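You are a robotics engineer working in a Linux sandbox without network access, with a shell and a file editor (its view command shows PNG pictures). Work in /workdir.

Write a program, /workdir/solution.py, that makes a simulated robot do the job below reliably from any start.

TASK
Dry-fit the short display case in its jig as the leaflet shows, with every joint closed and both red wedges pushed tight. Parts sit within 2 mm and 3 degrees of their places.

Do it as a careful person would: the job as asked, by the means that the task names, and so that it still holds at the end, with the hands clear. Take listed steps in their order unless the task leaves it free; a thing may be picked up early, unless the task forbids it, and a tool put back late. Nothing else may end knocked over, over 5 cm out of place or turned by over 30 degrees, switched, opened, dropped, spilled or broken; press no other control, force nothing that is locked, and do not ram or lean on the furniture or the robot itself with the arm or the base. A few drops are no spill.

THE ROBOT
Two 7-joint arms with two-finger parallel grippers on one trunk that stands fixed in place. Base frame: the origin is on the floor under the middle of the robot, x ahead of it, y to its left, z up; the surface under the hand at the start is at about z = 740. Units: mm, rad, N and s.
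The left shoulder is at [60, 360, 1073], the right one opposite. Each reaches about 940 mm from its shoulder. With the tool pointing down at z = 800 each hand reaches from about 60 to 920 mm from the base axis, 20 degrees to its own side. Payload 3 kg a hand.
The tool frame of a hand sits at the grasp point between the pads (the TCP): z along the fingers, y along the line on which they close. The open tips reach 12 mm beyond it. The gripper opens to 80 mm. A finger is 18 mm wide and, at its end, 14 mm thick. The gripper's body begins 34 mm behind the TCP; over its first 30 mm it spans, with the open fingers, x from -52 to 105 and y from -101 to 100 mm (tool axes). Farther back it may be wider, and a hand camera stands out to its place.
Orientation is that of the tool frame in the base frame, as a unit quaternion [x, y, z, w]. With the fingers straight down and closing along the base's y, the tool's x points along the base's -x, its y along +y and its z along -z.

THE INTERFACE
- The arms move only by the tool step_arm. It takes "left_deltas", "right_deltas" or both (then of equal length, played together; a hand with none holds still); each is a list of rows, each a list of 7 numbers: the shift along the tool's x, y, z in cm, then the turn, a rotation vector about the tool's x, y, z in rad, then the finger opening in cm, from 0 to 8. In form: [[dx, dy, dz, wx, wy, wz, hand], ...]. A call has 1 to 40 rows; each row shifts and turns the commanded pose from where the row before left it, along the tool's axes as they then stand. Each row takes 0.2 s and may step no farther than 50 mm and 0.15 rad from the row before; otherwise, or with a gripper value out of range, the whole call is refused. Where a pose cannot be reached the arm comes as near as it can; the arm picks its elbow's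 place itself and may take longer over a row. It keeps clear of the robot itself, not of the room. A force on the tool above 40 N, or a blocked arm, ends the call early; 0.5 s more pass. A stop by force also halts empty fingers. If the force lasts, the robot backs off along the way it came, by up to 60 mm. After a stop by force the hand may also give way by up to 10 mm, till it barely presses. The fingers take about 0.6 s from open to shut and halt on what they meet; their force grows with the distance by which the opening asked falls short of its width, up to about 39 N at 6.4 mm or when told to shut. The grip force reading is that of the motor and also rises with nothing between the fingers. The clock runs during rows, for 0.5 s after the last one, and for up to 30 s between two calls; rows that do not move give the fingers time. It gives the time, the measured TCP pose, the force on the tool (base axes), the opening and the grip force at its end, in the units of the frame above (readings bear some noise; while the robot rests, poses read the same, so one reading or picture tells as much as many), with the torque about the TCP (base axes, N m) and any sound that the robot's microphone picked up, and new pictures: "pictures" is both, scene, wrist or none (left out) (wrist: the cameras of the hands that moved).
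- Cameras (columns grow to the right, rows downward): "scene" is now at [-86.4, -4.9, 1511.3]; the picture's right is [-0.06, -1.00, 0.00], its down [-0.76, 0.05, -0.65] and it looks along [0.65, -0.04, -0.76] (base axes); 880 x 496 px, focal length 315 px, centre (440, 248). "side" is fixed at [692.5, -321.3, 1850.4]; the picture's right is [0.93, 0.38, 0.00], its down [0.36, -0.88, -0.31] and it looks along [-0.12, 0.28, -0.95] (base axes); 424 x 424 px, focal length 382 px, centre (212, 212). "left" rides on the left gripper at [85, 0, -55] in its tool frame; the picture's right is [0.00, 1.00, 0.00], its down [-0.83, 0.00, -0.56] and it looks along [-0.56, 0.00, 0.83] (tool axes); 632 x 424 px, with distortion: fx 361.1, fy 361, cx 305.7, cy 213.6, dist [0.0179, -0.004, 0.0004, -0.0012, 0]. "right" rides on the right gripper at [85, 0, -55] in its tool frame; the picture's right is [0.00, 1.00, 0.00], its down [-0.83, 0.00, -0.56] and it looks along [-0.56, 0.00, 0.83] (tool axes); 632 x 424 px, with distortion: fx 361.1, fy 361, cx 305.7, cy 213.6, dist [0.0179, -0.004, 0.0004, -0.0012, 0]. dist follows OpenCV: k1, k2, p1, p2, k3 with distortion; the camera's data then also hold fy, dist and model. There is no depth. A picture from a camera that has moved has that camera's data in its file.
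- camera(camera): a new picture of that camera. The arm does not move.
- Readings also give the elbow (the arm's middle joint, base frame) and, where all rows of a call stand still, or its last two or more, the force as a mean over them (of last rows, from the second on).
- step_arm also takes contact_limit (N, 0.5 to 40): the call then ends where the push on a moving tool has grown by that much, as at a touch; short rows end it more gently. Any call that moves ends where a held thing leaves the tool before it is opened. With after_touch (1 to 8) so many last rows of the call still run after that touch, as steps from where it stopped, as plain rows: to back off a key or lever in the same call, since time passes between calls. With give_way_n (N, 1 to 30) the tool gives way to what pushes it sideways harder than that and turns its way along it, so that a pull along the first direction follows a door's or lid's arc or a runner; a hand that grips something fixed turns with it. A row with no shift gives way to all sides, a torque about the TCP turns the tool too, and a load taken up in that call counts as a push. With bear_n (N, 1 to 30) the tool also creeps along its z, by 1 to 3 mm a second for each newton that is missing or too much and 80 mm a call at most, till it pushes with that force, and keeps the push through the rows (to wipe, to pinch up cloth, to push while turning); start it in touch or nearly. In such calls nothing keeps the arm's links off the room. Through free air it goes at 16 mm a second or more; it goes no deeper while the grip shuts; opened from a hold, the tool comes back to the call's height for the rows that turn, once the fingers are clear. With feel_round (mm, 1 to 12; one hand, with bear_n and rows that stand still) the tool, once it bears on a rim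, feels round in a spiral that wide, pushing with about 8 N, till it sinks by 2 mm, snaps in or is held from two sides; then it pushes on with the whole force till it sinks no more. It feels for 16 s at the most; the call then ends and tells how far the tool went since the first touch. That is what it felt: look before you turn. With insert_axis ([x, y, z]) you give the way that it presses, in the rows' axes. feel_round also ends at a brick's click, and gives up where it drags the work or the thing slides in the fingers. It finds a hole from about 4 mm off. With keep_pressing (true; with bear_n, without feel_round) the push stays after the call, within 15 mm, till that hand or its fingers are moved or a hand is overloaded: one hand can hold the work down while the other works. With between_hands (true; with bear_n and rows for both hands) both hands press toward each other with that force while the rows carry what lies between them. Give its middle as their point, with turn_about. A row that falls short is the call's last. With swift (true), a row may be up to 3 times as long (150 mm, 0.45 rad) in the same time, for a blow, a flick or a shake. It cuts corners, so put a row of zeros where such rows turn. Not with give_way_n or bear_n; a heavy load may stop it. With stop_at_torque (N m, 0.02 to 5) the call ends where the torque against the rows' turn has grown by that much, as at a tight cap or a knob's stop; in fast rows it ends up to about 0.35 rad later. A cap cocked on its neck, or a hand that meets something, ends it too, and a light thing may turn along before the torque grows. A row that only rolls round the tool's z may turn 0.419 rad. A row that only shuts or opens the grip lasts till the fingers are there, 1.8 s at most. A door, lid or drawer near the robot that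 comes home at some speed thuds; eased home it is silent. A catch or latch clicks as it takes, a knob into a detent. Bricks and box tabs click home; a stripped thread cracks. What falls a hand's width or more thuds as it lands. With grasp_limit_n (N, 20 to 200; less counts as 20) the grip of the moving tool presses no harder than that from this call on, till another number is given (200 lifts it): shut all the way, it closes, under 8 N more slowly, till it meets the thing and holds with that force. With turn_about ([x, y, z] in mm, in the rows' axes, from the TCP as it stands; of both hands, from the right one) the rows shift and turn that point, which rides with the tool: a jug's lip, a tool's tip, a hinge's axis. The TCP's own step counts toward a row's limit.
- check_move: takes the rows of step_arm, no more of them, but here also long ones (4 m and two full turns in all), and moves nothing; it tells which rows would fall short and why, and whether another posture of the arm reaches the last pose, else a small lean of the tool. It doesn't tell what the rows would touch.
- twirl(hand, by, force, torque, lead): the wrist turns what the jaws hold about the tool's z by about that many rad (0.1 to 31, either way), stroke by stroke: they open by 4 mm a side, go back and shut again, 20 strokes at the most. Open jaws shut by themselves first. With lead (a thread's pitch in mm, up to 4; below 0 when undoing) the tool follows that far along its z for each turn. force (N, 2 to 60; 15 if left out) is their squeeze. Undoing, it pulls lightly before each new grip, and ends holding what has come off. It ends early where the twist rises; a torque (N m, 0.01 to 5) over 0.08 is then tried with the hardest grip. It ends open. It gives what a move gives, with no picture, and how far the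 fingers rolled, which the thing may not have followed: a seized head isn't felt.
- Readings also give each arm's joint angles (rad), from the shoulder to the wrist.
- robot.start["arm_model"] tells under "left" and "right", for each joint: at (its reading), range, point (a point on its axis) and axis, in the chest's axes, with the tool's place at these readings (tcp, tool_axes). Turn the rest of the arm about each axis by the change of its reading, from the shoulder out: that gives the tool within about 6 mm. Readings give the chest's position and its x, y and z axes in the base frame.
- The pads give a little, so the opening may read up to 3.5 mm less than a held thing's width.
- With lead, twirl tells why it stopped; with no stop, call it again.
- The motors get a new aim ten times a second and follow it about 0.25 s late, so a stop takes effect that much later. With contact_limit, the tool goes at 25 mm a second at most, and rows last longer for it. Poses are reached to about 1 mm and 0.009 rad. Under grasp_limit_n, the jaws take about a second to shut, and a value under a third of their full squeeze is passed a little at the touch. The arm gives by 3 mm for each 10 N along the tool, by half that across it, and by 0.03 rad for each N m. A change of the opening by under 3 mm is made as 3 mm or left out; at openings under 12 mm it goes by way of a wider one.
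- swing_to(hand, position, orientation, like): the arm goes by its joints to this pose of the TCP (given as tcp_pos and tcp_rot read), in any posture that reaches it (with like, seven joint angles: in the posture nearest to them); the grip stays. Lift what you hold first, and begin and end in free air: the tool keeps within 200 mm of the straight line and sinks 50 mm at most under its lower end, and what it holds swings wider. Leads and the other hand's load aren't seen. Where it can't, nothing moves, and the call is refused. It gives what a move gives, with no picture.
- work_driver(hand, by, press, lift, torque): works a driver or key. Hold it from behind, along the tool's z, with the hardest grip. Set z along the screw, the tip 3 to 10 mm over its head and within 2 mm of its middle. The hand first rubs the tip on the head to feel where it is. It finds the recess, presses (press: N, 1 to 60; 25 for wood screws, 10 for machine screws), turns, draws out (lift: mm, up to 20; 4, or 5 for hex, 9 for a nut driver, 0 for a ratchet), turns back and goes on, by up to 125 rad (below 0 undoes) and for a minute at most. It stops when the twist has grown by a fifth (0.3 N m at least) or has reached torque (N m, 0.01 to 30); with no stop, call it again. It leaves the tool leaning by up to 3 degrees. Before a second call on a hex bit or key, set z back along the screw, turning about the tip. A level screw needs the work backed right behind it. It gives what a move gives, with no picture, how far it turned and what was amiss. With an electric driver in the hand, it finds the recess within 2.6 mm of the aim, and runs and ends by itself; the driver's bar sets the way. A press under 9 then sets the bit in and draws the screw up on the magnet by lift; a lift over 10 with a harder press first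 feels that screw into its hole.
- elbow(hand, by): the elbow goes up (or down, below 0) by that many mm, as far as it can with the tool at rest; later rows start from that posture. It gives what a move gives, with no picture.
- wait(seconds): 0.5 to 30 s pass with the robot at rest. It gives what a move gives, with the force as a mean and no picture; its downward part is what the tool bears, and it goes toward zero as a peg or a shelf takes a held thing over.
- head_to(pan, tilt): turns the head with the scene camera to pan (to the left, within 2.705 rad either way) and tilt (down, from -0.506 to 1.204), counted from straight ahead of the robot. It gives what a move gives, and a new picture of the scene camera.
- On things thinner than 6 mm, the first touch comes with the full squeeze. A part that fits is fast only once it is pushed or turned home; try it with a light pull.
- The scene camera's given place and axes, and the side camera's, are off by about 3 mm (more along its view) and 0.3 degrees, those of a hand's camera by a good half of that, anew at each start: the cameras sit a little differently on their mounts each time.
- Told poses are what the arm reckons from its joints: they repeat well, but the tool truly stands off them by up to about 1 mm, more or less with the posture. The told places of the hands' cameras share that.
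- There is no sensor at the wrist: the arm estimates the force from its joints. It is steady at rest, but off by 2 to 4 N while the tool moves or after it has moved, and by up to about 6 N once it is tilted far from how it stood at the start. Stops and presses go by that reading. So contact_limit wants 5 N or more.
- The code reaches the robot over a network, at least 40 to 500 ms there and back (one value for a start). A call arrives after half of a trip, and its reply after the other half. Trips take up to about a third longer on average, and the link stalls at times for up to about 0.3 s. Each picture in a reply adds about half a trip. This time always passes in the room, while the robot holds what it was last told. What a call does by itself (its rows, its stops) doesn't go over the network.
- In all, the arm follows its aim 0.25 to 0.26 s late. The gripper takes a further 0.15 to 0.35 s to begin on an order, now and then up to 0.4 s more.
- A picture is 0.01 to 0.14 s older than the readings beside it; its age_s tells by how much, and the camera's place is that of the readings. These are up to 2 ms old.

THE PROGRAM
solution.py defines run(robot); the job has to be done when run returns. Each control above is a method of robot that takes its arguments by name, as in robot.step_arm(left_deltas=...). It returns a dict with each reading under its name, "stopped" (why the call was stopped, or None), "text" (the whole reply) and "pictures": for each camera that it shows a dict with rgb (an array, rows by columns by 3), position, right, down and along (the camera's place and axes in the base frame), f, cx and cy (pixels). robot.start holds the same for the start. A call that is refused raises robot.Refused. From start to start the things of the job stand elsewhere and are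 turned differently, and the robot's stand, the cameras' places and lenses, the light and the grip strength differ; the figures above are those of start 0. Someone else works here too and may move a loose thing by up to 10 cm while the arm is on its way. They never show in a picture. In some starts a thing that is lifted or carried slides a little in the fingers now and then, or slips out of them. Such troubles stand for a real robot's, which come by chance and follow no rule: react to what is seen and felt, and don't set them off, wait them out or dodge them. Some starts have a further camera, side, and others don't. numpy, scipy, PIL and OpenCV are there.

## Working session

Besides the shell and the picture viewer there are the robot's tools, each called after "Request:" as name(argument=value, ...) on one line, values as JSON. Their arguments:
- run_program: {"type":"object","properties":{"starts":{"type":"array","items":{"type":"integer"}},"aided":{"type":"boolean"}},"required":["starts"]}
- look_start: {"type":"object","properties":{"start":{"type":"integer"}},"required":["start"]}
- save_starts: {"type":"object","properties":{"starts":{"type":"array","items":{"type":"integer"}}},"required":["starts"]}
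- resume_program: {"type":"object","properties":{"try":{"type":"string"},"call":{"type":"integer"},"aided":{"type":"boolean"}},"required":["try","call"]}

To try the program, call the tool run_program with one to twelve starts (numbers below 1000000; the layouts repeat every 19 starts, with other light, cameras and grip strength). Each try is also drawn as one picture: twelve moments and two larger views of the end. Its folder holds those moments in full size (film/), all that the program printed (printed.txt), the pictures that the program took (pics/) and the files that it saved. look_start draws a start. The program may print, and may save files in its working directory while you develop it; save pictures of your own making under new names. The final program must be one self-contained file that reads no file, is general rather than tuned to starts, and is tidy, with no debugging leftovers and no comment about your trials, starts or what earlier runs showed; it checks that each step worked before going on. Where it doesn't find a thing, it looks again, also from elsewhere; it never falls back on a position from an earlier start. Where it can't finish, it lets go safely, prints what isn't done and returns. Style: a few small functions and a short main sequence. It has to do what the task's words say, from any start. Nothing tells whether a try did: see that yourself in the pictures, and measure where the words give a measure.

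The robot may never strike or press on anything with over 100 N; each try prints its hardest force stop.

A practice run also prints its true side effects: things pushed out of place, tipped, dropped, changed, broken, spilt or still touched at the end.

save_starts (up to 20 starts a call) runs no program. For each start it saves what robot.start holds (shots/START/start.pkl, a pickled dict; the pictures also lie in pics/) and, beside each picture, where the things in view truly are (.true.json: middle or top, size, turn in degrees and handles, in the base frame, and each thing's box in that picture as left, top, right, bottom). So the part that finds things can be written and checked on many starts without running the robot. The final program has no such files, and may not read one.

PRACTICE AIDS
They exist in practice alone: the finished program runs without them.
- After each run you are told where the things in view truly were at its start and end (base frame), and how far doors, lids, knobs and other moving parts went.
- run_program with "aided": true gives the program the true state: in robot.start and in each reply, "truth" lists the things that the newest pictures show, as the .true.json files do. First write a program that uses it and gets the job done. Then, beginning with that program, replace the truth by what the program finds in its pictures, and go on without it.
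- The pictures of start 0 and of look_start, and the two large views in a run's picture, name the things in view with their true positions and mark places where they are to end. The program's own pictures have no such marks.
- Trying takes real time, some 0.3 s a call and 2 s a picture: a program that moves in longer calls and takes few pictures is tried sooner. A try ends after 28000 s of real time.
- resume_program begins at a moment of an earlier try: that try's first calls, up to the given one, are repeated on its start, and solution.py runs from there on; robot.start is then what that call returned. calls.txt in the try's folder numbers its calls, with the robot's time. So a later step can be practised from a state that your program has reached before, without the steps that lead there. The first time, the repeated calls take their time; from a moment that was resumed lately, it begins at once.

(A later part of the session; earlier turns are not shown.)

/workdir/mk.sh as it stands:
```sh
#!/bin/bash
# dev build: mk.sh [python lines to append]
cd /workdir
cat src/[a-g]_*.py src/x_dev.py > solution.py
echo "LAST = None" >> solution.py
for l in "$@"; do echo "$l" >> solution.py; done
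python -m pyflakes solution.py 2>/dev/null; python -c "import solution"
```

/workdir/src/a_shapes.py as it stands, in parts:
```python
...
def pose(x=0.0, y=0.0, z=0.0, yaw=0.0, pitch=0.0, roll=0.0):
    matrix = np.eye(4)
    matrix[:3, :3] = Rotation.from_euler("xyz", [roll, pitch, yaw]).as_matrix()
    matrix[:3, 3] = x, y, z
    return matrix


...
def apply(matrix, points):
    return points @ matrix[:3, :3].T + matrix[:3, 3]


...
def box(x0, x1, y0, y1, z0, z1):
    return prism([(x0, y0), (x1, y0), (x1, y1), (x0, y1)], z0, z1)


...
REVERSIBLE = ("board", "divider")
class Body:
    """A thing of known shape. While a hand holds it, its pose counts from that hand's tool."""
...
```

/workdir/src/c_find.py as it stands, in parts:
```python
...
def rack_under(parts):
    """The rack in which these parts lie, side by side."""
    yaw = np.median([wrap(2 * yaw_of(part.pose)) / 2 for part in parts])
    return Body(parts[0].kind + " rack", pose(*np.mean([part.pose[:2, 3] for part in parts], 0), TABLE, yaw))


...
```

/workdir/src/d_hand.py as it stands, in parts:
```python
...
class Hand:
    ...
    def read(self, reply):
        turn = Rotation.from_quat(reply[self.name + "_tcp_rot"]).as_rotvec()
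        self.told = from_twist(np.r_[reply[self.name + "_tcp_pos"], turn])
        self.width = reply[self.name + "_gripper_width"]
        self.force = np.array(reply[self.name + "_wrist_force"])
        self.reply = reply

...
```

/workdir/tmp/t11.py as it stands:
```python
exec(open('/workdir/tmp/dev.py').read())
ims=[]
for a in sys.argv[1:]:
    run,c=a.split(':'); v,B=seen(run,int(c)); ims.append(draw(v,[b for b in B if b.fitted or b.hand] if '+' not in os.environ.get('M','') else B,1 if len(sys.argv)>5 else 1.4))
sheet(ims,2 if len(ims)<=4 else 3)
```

```bash
cd /workdir; cat src/g_steps.py src/x_dev.py src/x_hand.py
```

```text
# ---------------------------------------------------------------- the leaflet's steps

SIDEWAYS, FREELY = np.array([0, 1, 0]), np.zeros(3)
FORWARD, LEFTWARD = 0, 1
WEDGE_BLOCKS = 110, -90


def far_side(bench):
    start = bench.at(69.5, -3, 0, -QUARTER)
    part = fetch(bench, "side", start)
    set_down(part, start)
    steer(part, [bench.at(x, -1.2, -0.3, -QUARTER) for x in (71, 74)], SIDEWAYS)
    bench.inspect(let_go(bench, part), [part])


def slide_in(bench, part, x, ys, yaw, axes):
    """Slide a held part forward into its joints, which end at x; ys are the lines to try."""
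    for y in ys:
        steer(part, [bench.at(x - back, y, -0.8, yaw) for back in (26, 22, 18)], axes)
        if lead(part, bench.at(x - 9, y, -0.8, yaw), step=1, contact_limit=14)[0] > -4.5:
            if lead(part, bench.at(x + 2.5, y, -0.8, yaw), step=1.5, contact_limit=20)[0] > -4:
                return
    lead(part, bench.at(x - 26, ys[0], 0, yaw), step=2, contact_limit=20)
    raise Trouble(f"the {part.kind} does not go into its joint")


def left_end(bench):
    start = bench.at(-27, 150.5, 0)
    part = fetch(bench, "end", start)
    set_down(part, start)
    slide_in(bench, part, 0.5, (153.3, 152.6, 153.8), 0, FREELY)
    let_go(bench, part)


def close_corner(bench):
    push(bench, bench.fitted("side")[0], tool_pose(-4.6, -181.2, 28), LEFTWARD, 4, 12)
    bench.inspect(bench.busy[0], bench.fitted())


def board_line(bench, number):
    return bench.place(bench.fitted("side")[0])[1] + 119.5 - 47.8 * number


def lay_board(bench):
    """The first board is laid a finger's room from the end, the others beside the one before."""
    number = len(bench.fitted("board"))
    y = board_line(bench, number)
    start = bench.at(-18, y - 1.5, 6) if number else bench.at(-13, y - 33, 6)
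    part = fetch(bench, "board", start)
    start = start @ pose(-64 - inv(part.pose)[0, 3])
    set_down(part, start)
    if number:
        steer(part, [start @ pose(x, 1.5, -0.3) for x in (0.5, 1)], SIDEWAYS)
    let_go(bench, part)


def seat_board(bench):
    part, line = bench.fitted("board")[-1], board_line(bench, len(bench.fitted("board")) - 1)
    log("  line", round(line, 2))
    for _ in range(5):
        x, y = bench.place(part)
        if y < line - 1:
            push(bench, part, tool_pose(0, -38, 20.6), LEFTWARD, line + 0.8, 6)
        elif x < -0.3:
            push(bench, part, tool_pose(-78.6, -6, 20.6), FORWARD, 3.5, 8)
        else:
            return
    raise Trouble("a board does not go into the groove")


def right_end(bench):
    y = bench.place(bench.fitted("side")[0])[1] - 153.2
    start = bench.at(-27, y - 1, 0, np.pi)
    part = fetch(bench, "end", start)
    set_down(part, start)
    slide_in(bench, part, 0.5, y + np.array([0, 0.7, -0.7]), np.pi, SIDEWAYS)
    bench.inspect(let_go(bench, part), bench.fitted("end", "side"))


def near_side(bench):
    tips = [apply(bench.in_jig(end), np.array([[-72, 0, 0], [72, 0, 0]])) for end in bench.fitted("end")]
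    y = np.mean([tip[tip[:, 0].argmin(), 1] for tip in tips])
    start = bench.at(-97, y, 0, QUARTER)
    part = fetch(bench, "side", start)
    set_down(part, start)
    slide_in(bench, part, -71.5, y + np.array([0, 0.7, -0.7]), QUARTER, SIDEWAYS)
    let_go(bench, part)


def close_ends(bench):
    push(bench, bench.fitted("end")[1], tool_pose(0, 32, 29), LEFTWARD, -143, 20, 80.0)
    bench.inspect(bench.busy[0], bench.fitted("end", "side"))


def wedge_line(bench):
    return bench.place(bench.fitted("side")[1])[0] - 28.9


def lay_wedge(bench):
    """The first wedge is laid between the blocks, a finger's room from the case; the second beyond the case's end."""
    start = bench.at(*((wedge_line(bench) - 1.5, -176) if bench.fitted("wedge") else (-136, 20)), 0, -QUARTER)
    part = fetch(bench, "wedge", start)
    set_down(part, start)
    let_go(bench, part)


def drive_wedge(bench, number=-1):
    part, block = bench.fitted("wedge")[number], WEDGE_BLOCKS[:len(bench.fitted("wedge"))][number]
    if bench.place(part)[0] < wedge_line(bench) - 5:
        push(bench, part, tool_pose(-24.6, 0, 24, -0.137), FORWARD, wedge_line(bench) + 1, 6)
    resisted = push(bench, part, tool_pose(2.5, -54, 22), LEFTWARD, block + 16, 20)
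    if not resisted or bench.place(part)[1] < block + 3:
        raise Trouble("a wedge is not tight")


def divider(bench):
    slot = HOUSINGS[len(bench.fitted("divider"))]
    far, near = [apply(side.pose, np.array([side.pose[1, 0] * -slot, -4.8, 52])) for side in bench.fitted("side")]
    rim = pose(*(far + near)[:2] / 2, bench.jig.pose[2, 3] + 52, np.arctan2(*(far - near)[1::-1]))
    home = raised(rim, -40)

    def tilted(angle, y, z):
        return rim @ pose(0, y, z, roll=-angle) @ pose(0, -2.87)

    part = fetch(bench, "divider", home)
    part.hand.go(raised(tilted(0.2, 0, 0), 10) @ inv(part.pose), step=10)
    lead(part, tilted(0.2, 0, -3), step=2, contact_limit=15)
    lead(part, tilted(0.2, 3.6, -4.5), step=1.5, contact_limit=20)
    lead(part, tilted(0.1, 3.4, -6), tilted(0, 3, -8), step=1.5, contact_limit=20)
    lead(part, raised(home, 4), step=4, contact_limit=15)
    lead(part, raised(home, -3), step=1.5, contact_limit=15)
    let_go(bench, part)


def check(bench):
    bench.inspect(bench.busy[0], bench.fitted("side", "end", "wedge"))


def rest(bench):
    for _ in range(5):
        bench.busy[0].robot.wait(seconds=30)


def finish(bench):
    bench.inspect(bench.busy[0], bench.fitted("side", "end", "wedge", "divider"))


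def again(bench):
    drive_wedge(bench, 0)
    drive_wedge(bench, 1)


STEPS = ([Bench.survey, far_side, left_end, close_corner] + [lay_board, seat_board] * 6
         + [right_end, near_side, close_ends] + [lay_wedge, drive_wedge] * 2 + [check] + [divider, check] * 7 + [finish, again, check])

import os, pickle, time
np.set_printoptions(precision=2, suppress=True, linewidth=170)
def show(p): return f'({p[0,3]:.2f},{p[1,3]:.2f},{p[2,3]:.2f} yaw {np.degrees(yaw_of(p)):.2f} tilt {np.degrees(p[2,0]):.2f},{np.degrees(p[2,1]):.2f})'
def tw(m): return '[' + ' '.join(f'{v:.2f}' for v in to_twist(m) * [1, 1, 1, 57.3, 57.3, 57.3]) + ']'
CALLS = [0]
def log(*a):
    with open('log.txt', 'a') as f: print(f'c{CALLS[0]}', *a, file=f)

def describe(g):
    h = inv(sole(g.part.kind, g.way.face)) @ g.way.hold; r = to_twist(g.way.pick @ inv(g.way.hold))[3:] * 57.3 * (g.part.kind not in REVERSIBLE)
    return f'{g.part.kind} {g.hand.name} {g.cost:.0f} (f{g.way.face} x{h[0,3]:.0f} z{h[2,3]:.0f} p{np.degrees(np.arcsin(min(1, np.hypot(h[0,2], h[1,2])))):.0f} t{r[0]:.0f} o{g.way.opening} yaw {np.degrees(yaw_of(g.part.pose @ g.way.pick)):.0f})'

class Counting:
    def __init__(self, robot): self._r = robot; self.start = robot.start
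    def __getattr__(self, name):
        def call(**k):
            CALLS[0] += 1
            return getattr(self._r, name)(**k)
        return call

LOOKS_TAKEN = []
_look = Hand.look
def look(self):
    view = _look(self)
    LOOKS_TAKEN.append(dict(call=CALLS[0], hand=self.name, place=self.told[:3, 3].copy(), opening=self.width, pose=view.pose.copy(),
                            bodies=[(b.kind, b.pose, b.fitted, b.hand and b.hand.name) for b in BENCH[0].bodies() if b], mount=(self.mount.told, self.mount.pose, self.mount.grey)))
    pickle.dump(LOOKS_TAKEN, open('looks.pkl', 'wb'))
    return view
Hand.look = look
BENCH = [None]

def dump(bench, k):
    state = dict(calls=CALLS[0], step=k, jig=bench.jig.pose, leaflet=bench.leaflet.pose, busy=[h.name for h in bench.busy],
                 parts=[(p.kind, p.pose, p.fitted) for p in bench.parts], racks=[(p.kind, p.pose) for p in bench.racks],
                 hands=[dict(aim=h.aim, told=h.told, drift=h.drift, opening=h.opening, width=h.width, mt=h.mount.told, mp=h.mount.pose, grey=h.mount.grey) for h in bench.hands])
    pickle.dump(state, open(f'state{k}.pkl', 'wb'))

DROPS = {}
RANDOM = np.random.default_rng()
_carry = carry
def carry(bench, part, goal):
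    if DROPS.get(part.kind, 0) >= RANDOM.uniform() and goal[2, 3] > TABLE + 10 and abs((inv(bench.jig.pose) @ goal)[0, 3]) < 140:
        DROPS[part.kind] *= DECAY
        hand, lowest = part.hand, apply(goal, part.shape.solids)[..., 2].min()
        legs = [hand.aim] + bench.way(hand, raised(goal, CLEAR - lowest) @ inv(part.pose))
        poses = [at for a, b in zip(legs, legs[1:]) for at in hand.path(a, b, 35)]
        poses += poses[-1:] * 4
        n = RANDOM.integers(len(poses))
        rows = [hand.row(at) for at in poses[:n + 4]]
        for row in rows[n:]: row[6] = min(8, part.way.width / 10 + 0.5)
        rows += [[0] * 6 + [rows[-1][6]]] * 3
        for first in range(0, len(rows), 40):
            hand.read(hand.robot.step_arm(**{hand.name + "_deltas": rows[first:first + 40]}))
        hand.load = None
        raise Trouble('dropped on purpose')
    _carry(bench, part, goal)

def attempt(bench, k, step):
    for number in range(TRIES):
        try:
            if number: recover(bench)
            step(bench)
            return True
        except Trouble as trouble:
            held = [(p.kind, show(held_at(p)), p.hand.width) for p in bench.parts if p.hand]
            log('TROUBLE', trouble, held); print(k, step.__name__[:9], str(trouble)[:40])
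    return False

TRIES, DECAY = 6, 0.0
def run(robot):
    robot = Counting(robot)
    bench = BENCH[0] = Bench(robot)
    for k, step in list(enumerate(STEPS))[:LAST]:
        t = time.time()
        log('==', k, step.__name__)
        if not attempt(bench, k, step):
            return log('GAVE UP')
        log('took', round(time.time() - t), 's real, t =', max(h.reply['t'] for h in bench.hands))
        dump(bench, k + 1)
    log('ALL DONE')

def topple(bench, kind, face):
    """dev: pick an upright part, hand it over the wrong way and lay it down."""
    part = bench.loose(kind)[0]
    ways = [w for w in rescue_holds(kind, 0) if half_taken(kind, w)]
    grasp = plan(bench.hands, bench.loose(kind), ways, None, bench.obstacles())
    if not grasp: return log('no topple grasp', kind)
    part = grasp.part
    pick(bench, grasp)
    global taking_way
    keep = taking_way
    def wrong(kind, given):
        f = 1 if given.face == 0 else 2
        on_table = pose(z=TABLE) @ inv(sole(kind, f))
        return next(way for way in sorted(rescue_holds(kind, f), key=price) if half_taken(kind, way) == -half_taken(kind, given) and can_put(way, on_table, []))
    taking_way = wrong
    try:
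        while part.way.face != face: hand_over(bench, part)
    finally: taking_way = keep
    stow(bench, part)
    bench.survey()

def tidy(bench):
    for _ in range(4):
        if strays(bench): rescue(bench, strays(bench)[0])

def T(kind, face):
    def t(bench):
        if not strays(bench): topple(bench, kind, face)
    return t
STEPS = [Bench.survey, T('end', 1), tidy, T('wedge', 2), tidy, T('divider', 1), tidy, T('side', 1), tidy, Bench.survey]
TRIES = 3
```

```bash
cd /workdir; cat t4.py; cat tmp/ed.py; cat tmp/dev.py; cat t11.py; cat t14.py; ls; ls runs | tail -30
```

```text
class F:
    def __init__(self,n): self.p='/workdir/src/'+n+'.py'; self.s=open(self.p).read()
    def sub(self,a,b):
        assert self.s.count(a)==1,(self.p,a,self.s.count(a)); self.s=self.s.replace(a,b); return self.save()
    def between(self,a,b,new):
        i=self.s.index(a); j=self.s.index(b,i) if b else len(self.s); self.s=self.s[:i]+new+self.s[j:]; return self.save()
    def save(self): open(self.p,'w').write(self.s); return self
import sys,json,glob,pickle,time,numpy as np,cv2
from PIL import Image
np.set_printoptions(precision=2,suppress=True,linewidth=170)
import os
for f in ('a_shapes','b_vision','c_find','d_hand','e_plan'):
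    if os.path.exists(f'/workdir/src/{f}.py'): exec(compile(open(f'/workdir/src/{f}.py').read(),f,'exec'))
def loadpic(f):
    c=json.load(open(f.replace('.png','.json')))
    for k in ('position','right','down','along','dist'):
        if k in c: c[k]=np.array(c[k],float)
    c['rgb']=np.asarray(Image.open(f).convert('RGB')); return c
KIND={'grooved cherry side':('side',0),'cherry end piece':('end',-90),'red wedge':('wedge',0),'walnut back board':('board',90),'short maple divider':('divider',90)}
def truth(s):
    T=json.load(open(f'/workdir/shots/{s%19}/pics/000_scene.true.json'))['things']
    return [Body(KIND[t['name']][0],pose(*t['centre'][:2],t['foot_top_z'][0],np.radians(t['yaw']+KIND[t['name']][1]))) for t in T]
OFF={'left':np.array([.1,.6,-.65]),'right':np.array([0,1.05,.6])}
def oldview(f,m,opening):
    c=loadpic(f); n=m.told.copy(); n[:3,3]=85,0,-55
    return View(c,m,opening,(camera_pose(c)@inv(n))[:3,3]-OFF['left' if 'left' in f else 'right'])
def loadviews(run,s,n=9):
    d=pickle.load(open(f'/workdir/shots/{s}/start.pkl','rb')); out={}
    for h in('left','right'):
        T=from_twist(np.r_[d[h+'_tcp_pos'],Rotation.from_quat(d[h+'_tcp_rot']).as_rotvec()])
        m=Mount(inv(T)@camera_pose(d['pictures'][h]))
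        out[h]=[oldview(f,m,80.1) for f in sorted(glob.glob(f'{run}/pics/*_{h}.png'))[1:1+n]]
    return out
def draw(view,bodies,sc=2,gamma=.75):
    im=cv2.resize(((view.image.clip(0,255)/255)**gamma*255).astype('uint8'),None,fx=sc,fy=sc,interpolation=cv2.INTER_CUBIC)
    for b in bodies:
        seen=view.visible(b,bodies)
        for p in view.project(apply(view.placed(b),b.shape.points[seen])): cv2.circle(im,tuple(int(v) for v in ((p+.5)*sc-.5).round()),1 if sc>=2 else 0,(0,255,255),-1)
    return im[::-1,::-1]
def sheet(ims,cols,out='/workdir/tmp/a.png'):
    ims=list(ims)
    while len(ims)%cols: ims.append(np.zeros_like(ims[0]))
    Image.fromarray(np.vstack([np.hstack(ims[i:i+cols]) for i in range(0,len(ims),cols)])).save(out)
STARTS=[1,2,3,5,6,7,9,12,14,15,16,17]
def survey_views(s,n=6):
    V=loadviews(f'/workdir/runs/006_start{s}',s,n)
    for h in V: V[h][0].mount.grey=np.median(np.concatenate([v.image[v.free][::7] for v in V[h][:6]]),0)
    return V
def show(p): return f'({p[0,3]:.2f},{p[1,3]:.2f},{p[2,3]:.2f} yaw {np.degrees(yaw_of(p)):.2f} tilt {np.degrees(p[2,0]):.2f},{np.degrees(p[2,1]):.2f})'
def state(run,k):
    S=pickle.load(open(f'/workdir/runs/{run}/state{k}.pkl','rb')); M={}
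    for n,h in zip(('left','right'),S['hands']):
        M[n]=Mount(h['mt']); M[n].pose=h['mp']; M[n].grey=h['grey']
    B=[Body('jig',S['jig']),Body('leaflet',S['leaflet'])]
    for kind,at,f in S['parts']: B.append(Body(kind,at)); B[-1].fitted=f
    return M,B
def pics(run): return sorted(f for f in glob.glob(f'/workdir/runs/{run}/pics/*.png') if 'left' in f or 'right' in f)
def viewof(f,M,opening=80): return oldview(f,M['left' if 'left' in f else 'right'],opening)
def tw(m): return '[' + ' '.join(f'{v:.2f}' for v in to_twist(m) * [1, 1, 1, 57.3, 57.3, 57.3]) + ']'
def log(*a): print(*a)

def looks(run):
    L=pickle.load(open(f'/workdir/runs/{run}/looks.pkl','rb')); P=pics(run)[-len(L):]
    return {l['call']:(l,p) for l,p in zip(L,P)}
def seen(run,call):
    l,p=looks(run)[call]; m=Mount(l['mount'][0]); m.pose,m.grey=l['mount'][1:]
    v=View(loadpic(p),m,l['opening'],l['place']); v.pose=l['pose']; B=[]
    for kind,at,f,h in l['bodies']:
        b=Body(kind,at); b.fitted=f; b.hand=h; B.append(b)
    return v,B
lib0.py
mk.sh
pics
runs
shots
solution.py
src
start0
tmp
014_start0
014_start19
015_start0
016_start0
017_start0
018_start0
019_start0
019_start10
019_start11
019_start13
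019_start17
019_start18
019_start2
019_start4
019_start7
019_start8
020_start0
020_start1
020_start10
020_start17
020_start2
020_start3
020_start4
020_start5
020_start6
020_start7
020_start8
020_start9
021_start0
021_start13cat: t4.py: No such file or directory
cat: t11.py: No such file or directory
cat: t14.py: No such file or directory
```

```bash
cd /workdir; ls tmp src; for f in t4 t11 t14; do echo "--- $f"; cat tmp/$f.py 2>/dev/null || cat src/$f.py; done
```

```text
src:
a_shapes.py
b_vision.py
c_find.py
d_hand.py
e_plan.py
f_bench.py
g_steps.py
x_dev.py
x_hand.py
x_survey.py
x_test.py

tmp:
a.png
b.png
bundle.py
c.png
col.py
d.png
dev.py
e.png
ed.py
fit.pkl
geo.py
ik.py
meas.py
mont.py
o1.txt
o2.txt
ov0.png
ov1.png
pl.py
plan_draw.py
src_020
t1.py
t10.py
t11.py
t12.py
t13.py
t14.py
t15.py
t16.py
t17.py
t2.py
t3.py
t4.py
t5.py
t6.py
t7.py
t8.py
t9.py
w1.png
w12.png
w14.png
w15.png
w16.png
w17.png
w2.png
w3.png
w5.png
w6.png
w7.png
w9.png
world0.pkl
world1.pkl
world10.pkl
world11.pkl
world12.pkl
world13.pkl
world14.pkl
world15.pkl
world16.pkl
world17.pkl
world18.pkl
world2.pkl
world3.pkl
world4.pkl
world5.pkl
world6.pkl
world7.pkl
world8.pkl
world9.pkl
--- t4
exec(open('/workdir/tmp/dev.py').read())
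class R: pass
Q=QUARTER
def d(g):
    h=inv(GRIPS[g.part.kind].line)@g.way.hold; r=to_twist(g.way.pick@inv(g.way.hold))[3:]*57.3
    return f'{g.part.kind[0]}{g.hand.name[0].upper()}{g.cost:.0f}'+(f'(x{h[0,3]:.0f} z{h[2,3]:.0f} p{np.degrees(np.arcsin(np.hypot(h[0,2],h[1,2]))):.0f} t{r[0]:.0f} w{r[2]:.0f})' if g.part.kind!='board' and g.cost>44 else '')
for s in map(int,sys.argv[1:]):
    r=R(); r.start=pickle.load(open(f'/workdir/shots/{s}/start.pkl','rb')); hands=[Hand(r,'left'),Hand(r,'right')]
    W=[Body(k,p) for k,p in pickle.load(open(f'tmp/world{s}.pkl','rb'))]; J=W[0].pose
    W+=[Body(b.kind+' rack',b.pose) for b in W if b.kind in REVERSIBLE]
    area=np.float32(apply(J,box(-175,420,-590,590,0,0))[:4,:2])
    steps=[('side',pose(69.5,-3,0,-Q)),('end',pose(-27,150.5))]+[('board',pose(-21,120-48*k-(33 if k==0 else 1.5),6)) for k in range(6)]+[('end',pose(-27,-153.8,0,2*Q)),('side',pose(-97,0,0,Q)),('wedge',pose(-136,20,0,-Q)),('wedge',pose(-102,-176,0,-Q))]+[('divider',pose(0,y,11.5)) for y in HOUSINGS[::-1]]
    out=[]; t=time.time(); nw=0
    def do(g):
        out.append('MOVE['+d(g)+' by %.0f,%.0f,%.0f]'%(*(g.goal-g.part.pose)[:2,3],np.degrees(wrap(yaw_of(g.goal)-yaw_of(g.part.pose))))); g.part.pose=g.goal
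    later=[Body('side',J@pose(72,0,0,-Q),True),Body('end',J@pose(0,152),True),Body('end',J@pose(0,-152),True)]
    S=[b for b in W if b.kind=='side']; near=J@steps[9][1]; far=J@steps[0][1]
    def worth(o):
        a,b=o; rest=[o for o in W if o is not a and o.kind!='end']+later
        return price(plan(hands,[a],holds('side'),far,W))+1.5*price(plan(hands,[b],holds('side'),near,rest))
    first=min(permutations(S),key=worth)[0]
    for k,(kind,goal) in enumerate(steps):
        goal=J@goal; parts=[b for b in W if b.kind==kind and not b.fitted] if k else [first]
        for _ in range(3):
            g=plan(hands,parts,holds(kind),goal,W)
            if price(g)<DEAR: break
            m=rearrangement(hands,parts,goal,W+later,area)
            if price(m)>=price(g): break
            do(m)
        if g is None: out.append(f'{kind} NONE'); p=parts[0]
        else:
            p=g.part
            if kind not in REVERSIBLE or g.cost>44: out.append(d(g))
        p.pose=goal; p.fitted=True
        if kind=='board': p.pose=J@pose(1,120-48*(k-2),6)
        if kind=='end': p.pose=J@pose(27)@inv(J)@p.pose
        if k==9: p.pose=J@pose(-72,0,0,Q)
        if kind=='wedge': p.pose=J@pose(-100.9,(115,-85)[nw],0,-Q); nw+=1
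    print(s,' '.join(out),round(time.time()-t),flush=True)
--- t11
exec(open('/workdir/tmp/dev.py').read())
ims=[]
for a in sys.argv[1:]:
    run,c=a.split(':'); v,B=seen(run,int(c)); ims.append(draw(v,[b for b in B if b.fitted or b.hand] if '+' not in os.environ.get('M','') else B,1 if len(sys.argv)>5 else 1.4))
sheet(ims,2 if len(ims)<=4 else 3)
--- t14
exec(open('/workdir/tmp/dev.py').read())
import re
ims=[]
for run in sorted(glob.glob('runs/020_*')):
    run=run[5:]
    ev=re.findall(r"^c(\d+) TROUBLE a part slipped.*?\[\('(\w+)', '\(([-\d.]+),([-\d.]+)",open(f'runs/{run}/log.txt').read(),re.M)
    if not ev: continue
    L=looks(run)
    for c,kind,x,y in ev:
        c=int(c); k=[x for x in L if x>c][:15]
        V=[seen(run,q)[0] for q in k]
        before=[x for x in L if x<c][-1]
        l=L[before][0]; B=seen(run,k[0])[1]
        # the lost part: the one whose pose is in the tool frame
        known=[b for b in B if b.pose[2,3]>700]
        t=time.time(); P=hunt(V,kind,known,NEAR_RIGHT,FAR_LEFT-NEAR_RIGHT,5); t1=time.time()-t
        t=time.time(); b=find_fallen(V,kind,known,np.array([float(x),float(y)]))
        print(run,c,kind,len(B)-len(known),x,y,'coarse',P[0][:3,3],round(t1),'fine',b and (show(b.pose),round(b.score,2)),round(time.time()-t),flush=True)
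        if b:
            v=V[0]; seen_=v.visible(b,known+[b]); im=cv2.resize(((v.image.clip(0,255)/255)**.75*255).astype('uint8'),None,fx=1,fy=1)
            for p in v.project(apply(v.placed(b),b.shape.points[seen_])): cv2.circle(im,tuple(int(q) for q in p.round()),0,(0,255,255),-1)
            ims.append(im[::-1,::-1][40:380,60:560])
sheet(ims,3)
```

```bash
cd /workdir; python - <<'E'
s=open('tmp/t4.py').read()
s=s.replace("W+=[Body(b.kind+' rack',b.pose) for b in W if b.kind in REVERSIBLE]","W+=[rack_under([b for b in W if b.kind==k]) for k in REVERSIBLE]")
s=s.replace("area=np.float32(apply(J,box(-175,420,-590,590,0,0))[:4,:2])","area=apply(J,box(-185,420,-600,600,0,0))")
s=s.replace("pose(-21,120-48*k","pose(-18 if k else -13,120-48*k")
open('tmp/t4.py','w').write(s)
E
export OMP_NUM_THREADS=1; (python tmp/t4.py 0 1 2 3 4 5 6 7 8 > tmp/o1.txt 2>&1 &  python tmp/t4.py 9 10 11 12 13 14 15 16 17 18 > tmp/o2.txt 2>&1; wait); cat tmp/o1.txt tmp/o2.txt; ./mk.sh "$(cat src/x_hand.py)"
```

```text
0 sR5 eL1 eL1 sL15 wR10 wR57(x-0 z23 p0 t0 w29) 3
1 sL6 eL1 eL1 sR21 wR55(x-18 z29 p0 t0 w14) MOVE[wR65(x-18 z23 p0 t6 w29) by 25,0,-0] wR19 17
2 sL18 eL1 eR1 sL68(x36 z43 p0 t-17 w0) wR11 MOVE[wR174(x-18 z23 p30 t12 w29) by -75,-0,-0] wR33 2
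3 sL58(x36 z50 p0 t-6 w0) eL4 eL4 sL7 wR15 wR42 2
4 sL5 eL1 eL1 sL33 wR10 MOVE[wR17 by 0,1,30] wR41 4
5 sL5 eL1 eR3 sL15 wR16 MOVE[wR50(x-18 z23 p10 t0 w-14) by -50,1,30] wR35 9
6 sL6 eL4 eL17 MOVE[sL29 by -25,0,15] sR36 wR19 wR46(x18 z29 p0 t6 w0) 3
7 sL5 eL1 eR13 sL50(x0 z50 p0 t-17 w0) wR10 wR21 3
8 sL41 eL4 eL7 sL8 wR9 wR12 3
9 sR32 eL4 eL60(x0 z43 p0 t17 w0) sR40 wR8 wR8 3
10 sL5 eL1 eL1 sL33 wR16 wR43 2
11 sR43 eL1 eL1 sL7 wR8 wR23 2
12 sL30 eL1 eR29 sL12 wR8 wR34 2
13 sR6 eL1 eR4 sL40 wR25 MOVE[wR18 by -25,-25,-0] wR40 5
14 sL5 eL2 eR4 sL40 wR30 wR32 2
15 sL7 eL1 eL1 sR34 wR10 wR9 2
16 sL6 eL1 eL1 sL33 wR9 wL11 2
17 sR31 eR12 eL4 sL83(x72 z43 p0 t-12 w0) wR9 wR19 4
18 sL6 eL1 eL1 sL8 wR17 wR20 2
```

Request:
run_program(starts=[0,13,8])

```text
start 0: the program ran to its end; ended at 1556 s after 625 calls; force stops 0; side effects: none; picture: runs/022_start0/film.png
truly, at the start (base frame, mm): grooved cherry side middle [683.0, 10.0, 766.0], turned -90.0 degrees; grooved cherry side middle [730.0, 99.0, 766.0], turned 91.0 degrees; cherry end piece middle [494.0, 235.0, 766.0], turned 88.0 degrees; red wedge middle [684.0, -254.0, 752.0], turned 79.0 degrees; cherry end piece middle [521.0, -242.0, 766.0], turned -95.0 degrees; red wedge middle [743.0, -370.0, 752.0], turned 157.0 degrees; walnut back board middle [552.0, 496.0, 759.0], turned -98.0 degrees; walnut back board middle [541.0, 419.0, 759.0], turned -98.0 degrees; walnut back board middle [530.0, 342.0, 759.0], turned -98.0 degrees; walnut back board middle [725.0, 472.0, 759.0], turned -98.0 degrees; walnut back board middle [714.0, 395.0, 759.0], turned -98.0 degrees; walnut back board middle [703.0, 317.0, 759.0], turned -98.0 degrees; short maple divider middle [520.0, -304.0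, 769.0], turned -99.0 degrees; short maple divider middle [516.0, -334.0, 769.0], turned -99.0 degrees; short maple divider middle [511.0, -364.0, 769.0], turned -99.0 degrees; short maple divider middle [507.0, -393.0, 769.0], turned -99.0 degrees
truly, at the end (base frame, mm): grooved cherry side middle [676.0, -24.0, 766.0], turned -89.0 degrees; grooved cherry side middle [730.0, 99.0, 766.0], turned 91.0 degrees; cherry end piece middle [501.0, 238.0, 766.0], turned -100.0 degrees; red wedge middle [684.0, -254.0, 752.0], turned 79.0 degrees; cherry end piece middle [521.0, -242.0, 766.0], turned -95.0 degrees; red wedge middle [743.0, -370.0, 752.0], turned 157.0 degrees; walnut back board middle [552.0, 496.0, 759.0], turned -98.0 degrees; walnut back board middle [541.0, 419.0, 759.0], turned -98.0 degrees; walnut back board middle [530.0, 342.0, 759.0], turned -98.0 degrees; walnut back board middle [725.0, 472.0, 759.0], turned -98.0 degrees; walnut back board middle [714.0, 395.0, 759.0], turned -98.0 degrees; walnut back board middle [703.0, 317.0, 759.0], turned -98.0 degrees; short maple divider middle [520.0, -304.0, 769.0], turned -99.0 degrees; short maple divider middle [516.0, -334.0, 769.0], turned -99.0 degrees; short maple divider middle [511.0, -364.0, 769.0], turned -99.0 degrees; short maple divider middle [507.0, -393.0, 769.0], turned -99.0 degrees
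2 tidy the end was not between the fingers
2 tidy the fingers met something on their way t
6 tidy the divider cannot be gripped
8 tidy the side is no longer where it was
9 survey a side was not found
9 survey a side was not found
9 survey a side was not found

start 13: the program ran to its end; ended at 434 s after 148 calls; force stops 0; side effects: case wedge2 is still touched; picture: runs/022_start13/film.png
truly, at the start (base frame, mm): grooved cherry side middle [729.0, -58.0, 766.0], turned -93.0 degrees; grooved cherry side middle [777.0, 35.0, 766.0], turned 90.0 degrees; cherry end piece middle [525.0, 300.0, 766.0], turned 85.0 degrees; red wedge middle [832.0, -253.0, 752.0], turned 110.0 degrees; cherry end piece middle [804.0, -363.0, 766.0], turned -85.0 degrees; red wedge middle [701.0, -489.0, 752.0], turned 0.0 degrees; walnut back board middle [591.0, 562.0, 759.0], turned -96.0 degrees; walnut back board middle [583.0, 485.0, 759.0], turned -96.0 degrees; walnut back board middle [576.0, 407.0, 759.0], turned -96.0 degrees; walnut back board middle [765.0, 545.0, 759.0], turned -96.0 degrees; walnut back board middle [758.0, 468.0, 759.0], turned -96.0 degrees; walnut back board middle [750.0, 390.0, 759.0], turned -96.0 degrees; short maple divider middle [526.0, -273.0, 769.0], turned -76.0 degrees; short maple divider middle [534.0, -302.0, 769.0], turned -76.0 degrees; short maple divider middle [541.0, -332.0, 769.0], turned -76.0 degrees; short maple divider middle [548.0, -361.0, 769.0], turned -76.0 degrees
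truly, at the end (base frame, mm): grooved cherry side middle [729.0, -58.0, 766.0], turned -93.0 degrees; grooved cherry side middle [777.0, 35.0, 766.0], turned 90.0 degrees; cherry end piece middle [577.0, -168.0, 766.0], turned 90.0 degrees; red wedge middle [832.0, -253.0, 752.0], turned 110.0 degrees; cherry end piece middle [804.0, -363.0, 766.0], turned -85.0 degrees; red wedge middle [600.0, 0.0, 889.0], turned -37.0 degrees; walnut back board middle [591.0, 562.0, 759.0], turned -96.0 degrees; walnut back board middle [583.0, 485.0, 759.0], turned -96.0 degrees; walnut back board middle [576.0, 407.0, 759.0], turned -96.0 degrees; walnut back board middle [765.0, 545.0, 759.0], turned -96.0 degrees; walnut back board middle [758.0, 468.0, 759.0], turned -96.0 degrees; walnut back board middle [750.0, 390.0, 759.0], turned -96.0 degrees; short maple divider middle [526.0, -273.0, 769.0], turned -76.0 degrees; short maple divider middle [534.0, -302.0, 769.0], turned -76.0 degrees; short maple divider middle [541.0, -332.0, 769.0], turned -76.0 degrees; short maple divider middle [548.0, -361.0, 769.0], turned -76.0 degrees
3 t there is no room for the wedge
3 t there is no room for the wedge
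3 t there is no room for the wedge

start 8: the program ran to its end; ended at 683 s after 249 calls; force stops 0; side effects: case wedge1 is still touched; picture: runs/022_start8/film.png
truly, at the start (base frame, mm): grooved cherry side middle [644.0, 87.0, 766.0], turned -89.0 degrees; grooved cherry side middle [681.0, 140.0, 766.0], turned 91.0 degrees; cherry end piece middle [518.0, 656.0, 766.0], turned -81.0 degrees; red wedge middle [730.0, -168.0, 752.0], turned -129.0 degrees; cherry end piece middle [473.0, -150.0, 766.0], turned -95.0 degrees; red wedge middle [598.0, -408.0, 752.0], turned -25.0 degrees; walnut back board middle [494.0, 541.0, 759.0], turned -89.0 degrees; walnut back board middle [495.0, 463.0, 759.0], turned -89.0 degrees; walnut back board middle [496.0, 385.0, 759.0], turned -89.0 degrees; walnut back board middle [669.0, 542.0, 759.0], turned -89.0 degrees; walnut back board middle [670.0, 464.0, 759.0], turned -89.0 degrees; walnut back board middle [671.0, 386.0, 759.0], turned -89.0 degrees; short maple divider middle [450.0, -224.0, 769.0], turned -89.0 degrees; short maple divider middle [450.0, -254.0, 769.0], turned -89.0 degrees; short maple divider middle [451.0, -284.0, 769.0], turned -89.0 degrees; short maple divider middle [451.0, -314.0, 769.0], turned -89.0 degrees
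truly, at the end (base frame, mm): grooved cherry side middle [644.0, 87.0, 766.0], turned -89.0 degrees; grooved cherry side middle [681.0, 140.0, 766.0], turned 91.0 degrees; cherry end piece middle [597.0, -119.0, 766.0], turned 90.0 degrees; red wedge middle [363.0, 346.0, 856.0], turned -33.0 degrees; cherry end piece middle [473.0, -150.0, 766.0], turned -95.0 degrees; red wedge middle [598.0, -408.0, 752.0], turned -25.0 degrees; walnut back board middle [494.0, 541.0, 759.0], turned -89.0 degrees; walnut back board middle [495.0, 463.0, 759.0], turned -89.0 degrees; walnut back board middle [496.0, 385.0, 759.0], turned -89.0 degrees; walnut back board middle [669.0, 542.0, 759.0], turned -89.0 degrees; walnut back board middle [670.0, 464.0, 759.0], turned -89.0 degrees; walnut back board middle [671.0, 386.0, 759.0], turned -89.0 degrees; short maple divider middle [450.0, -224.0, 769.0], turned -89.0 degrees; short maple divider middle [450.0, -254.0, 769.0], turned -89.0 degrees; short maple divider middle [451.0, -284.0, 769.0], turned -89.0 degrees; short maple divider middle [451.0, -314.0, 769.0], turned -89.0 degrees
2 tidy the fingers met something on their way t
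2 tidy the fingers met something on their way t
3 t the fingers met something on their way t
3 t the left arm stopped on its way: out of 
3 t the left arm stopped on its way: out of
```

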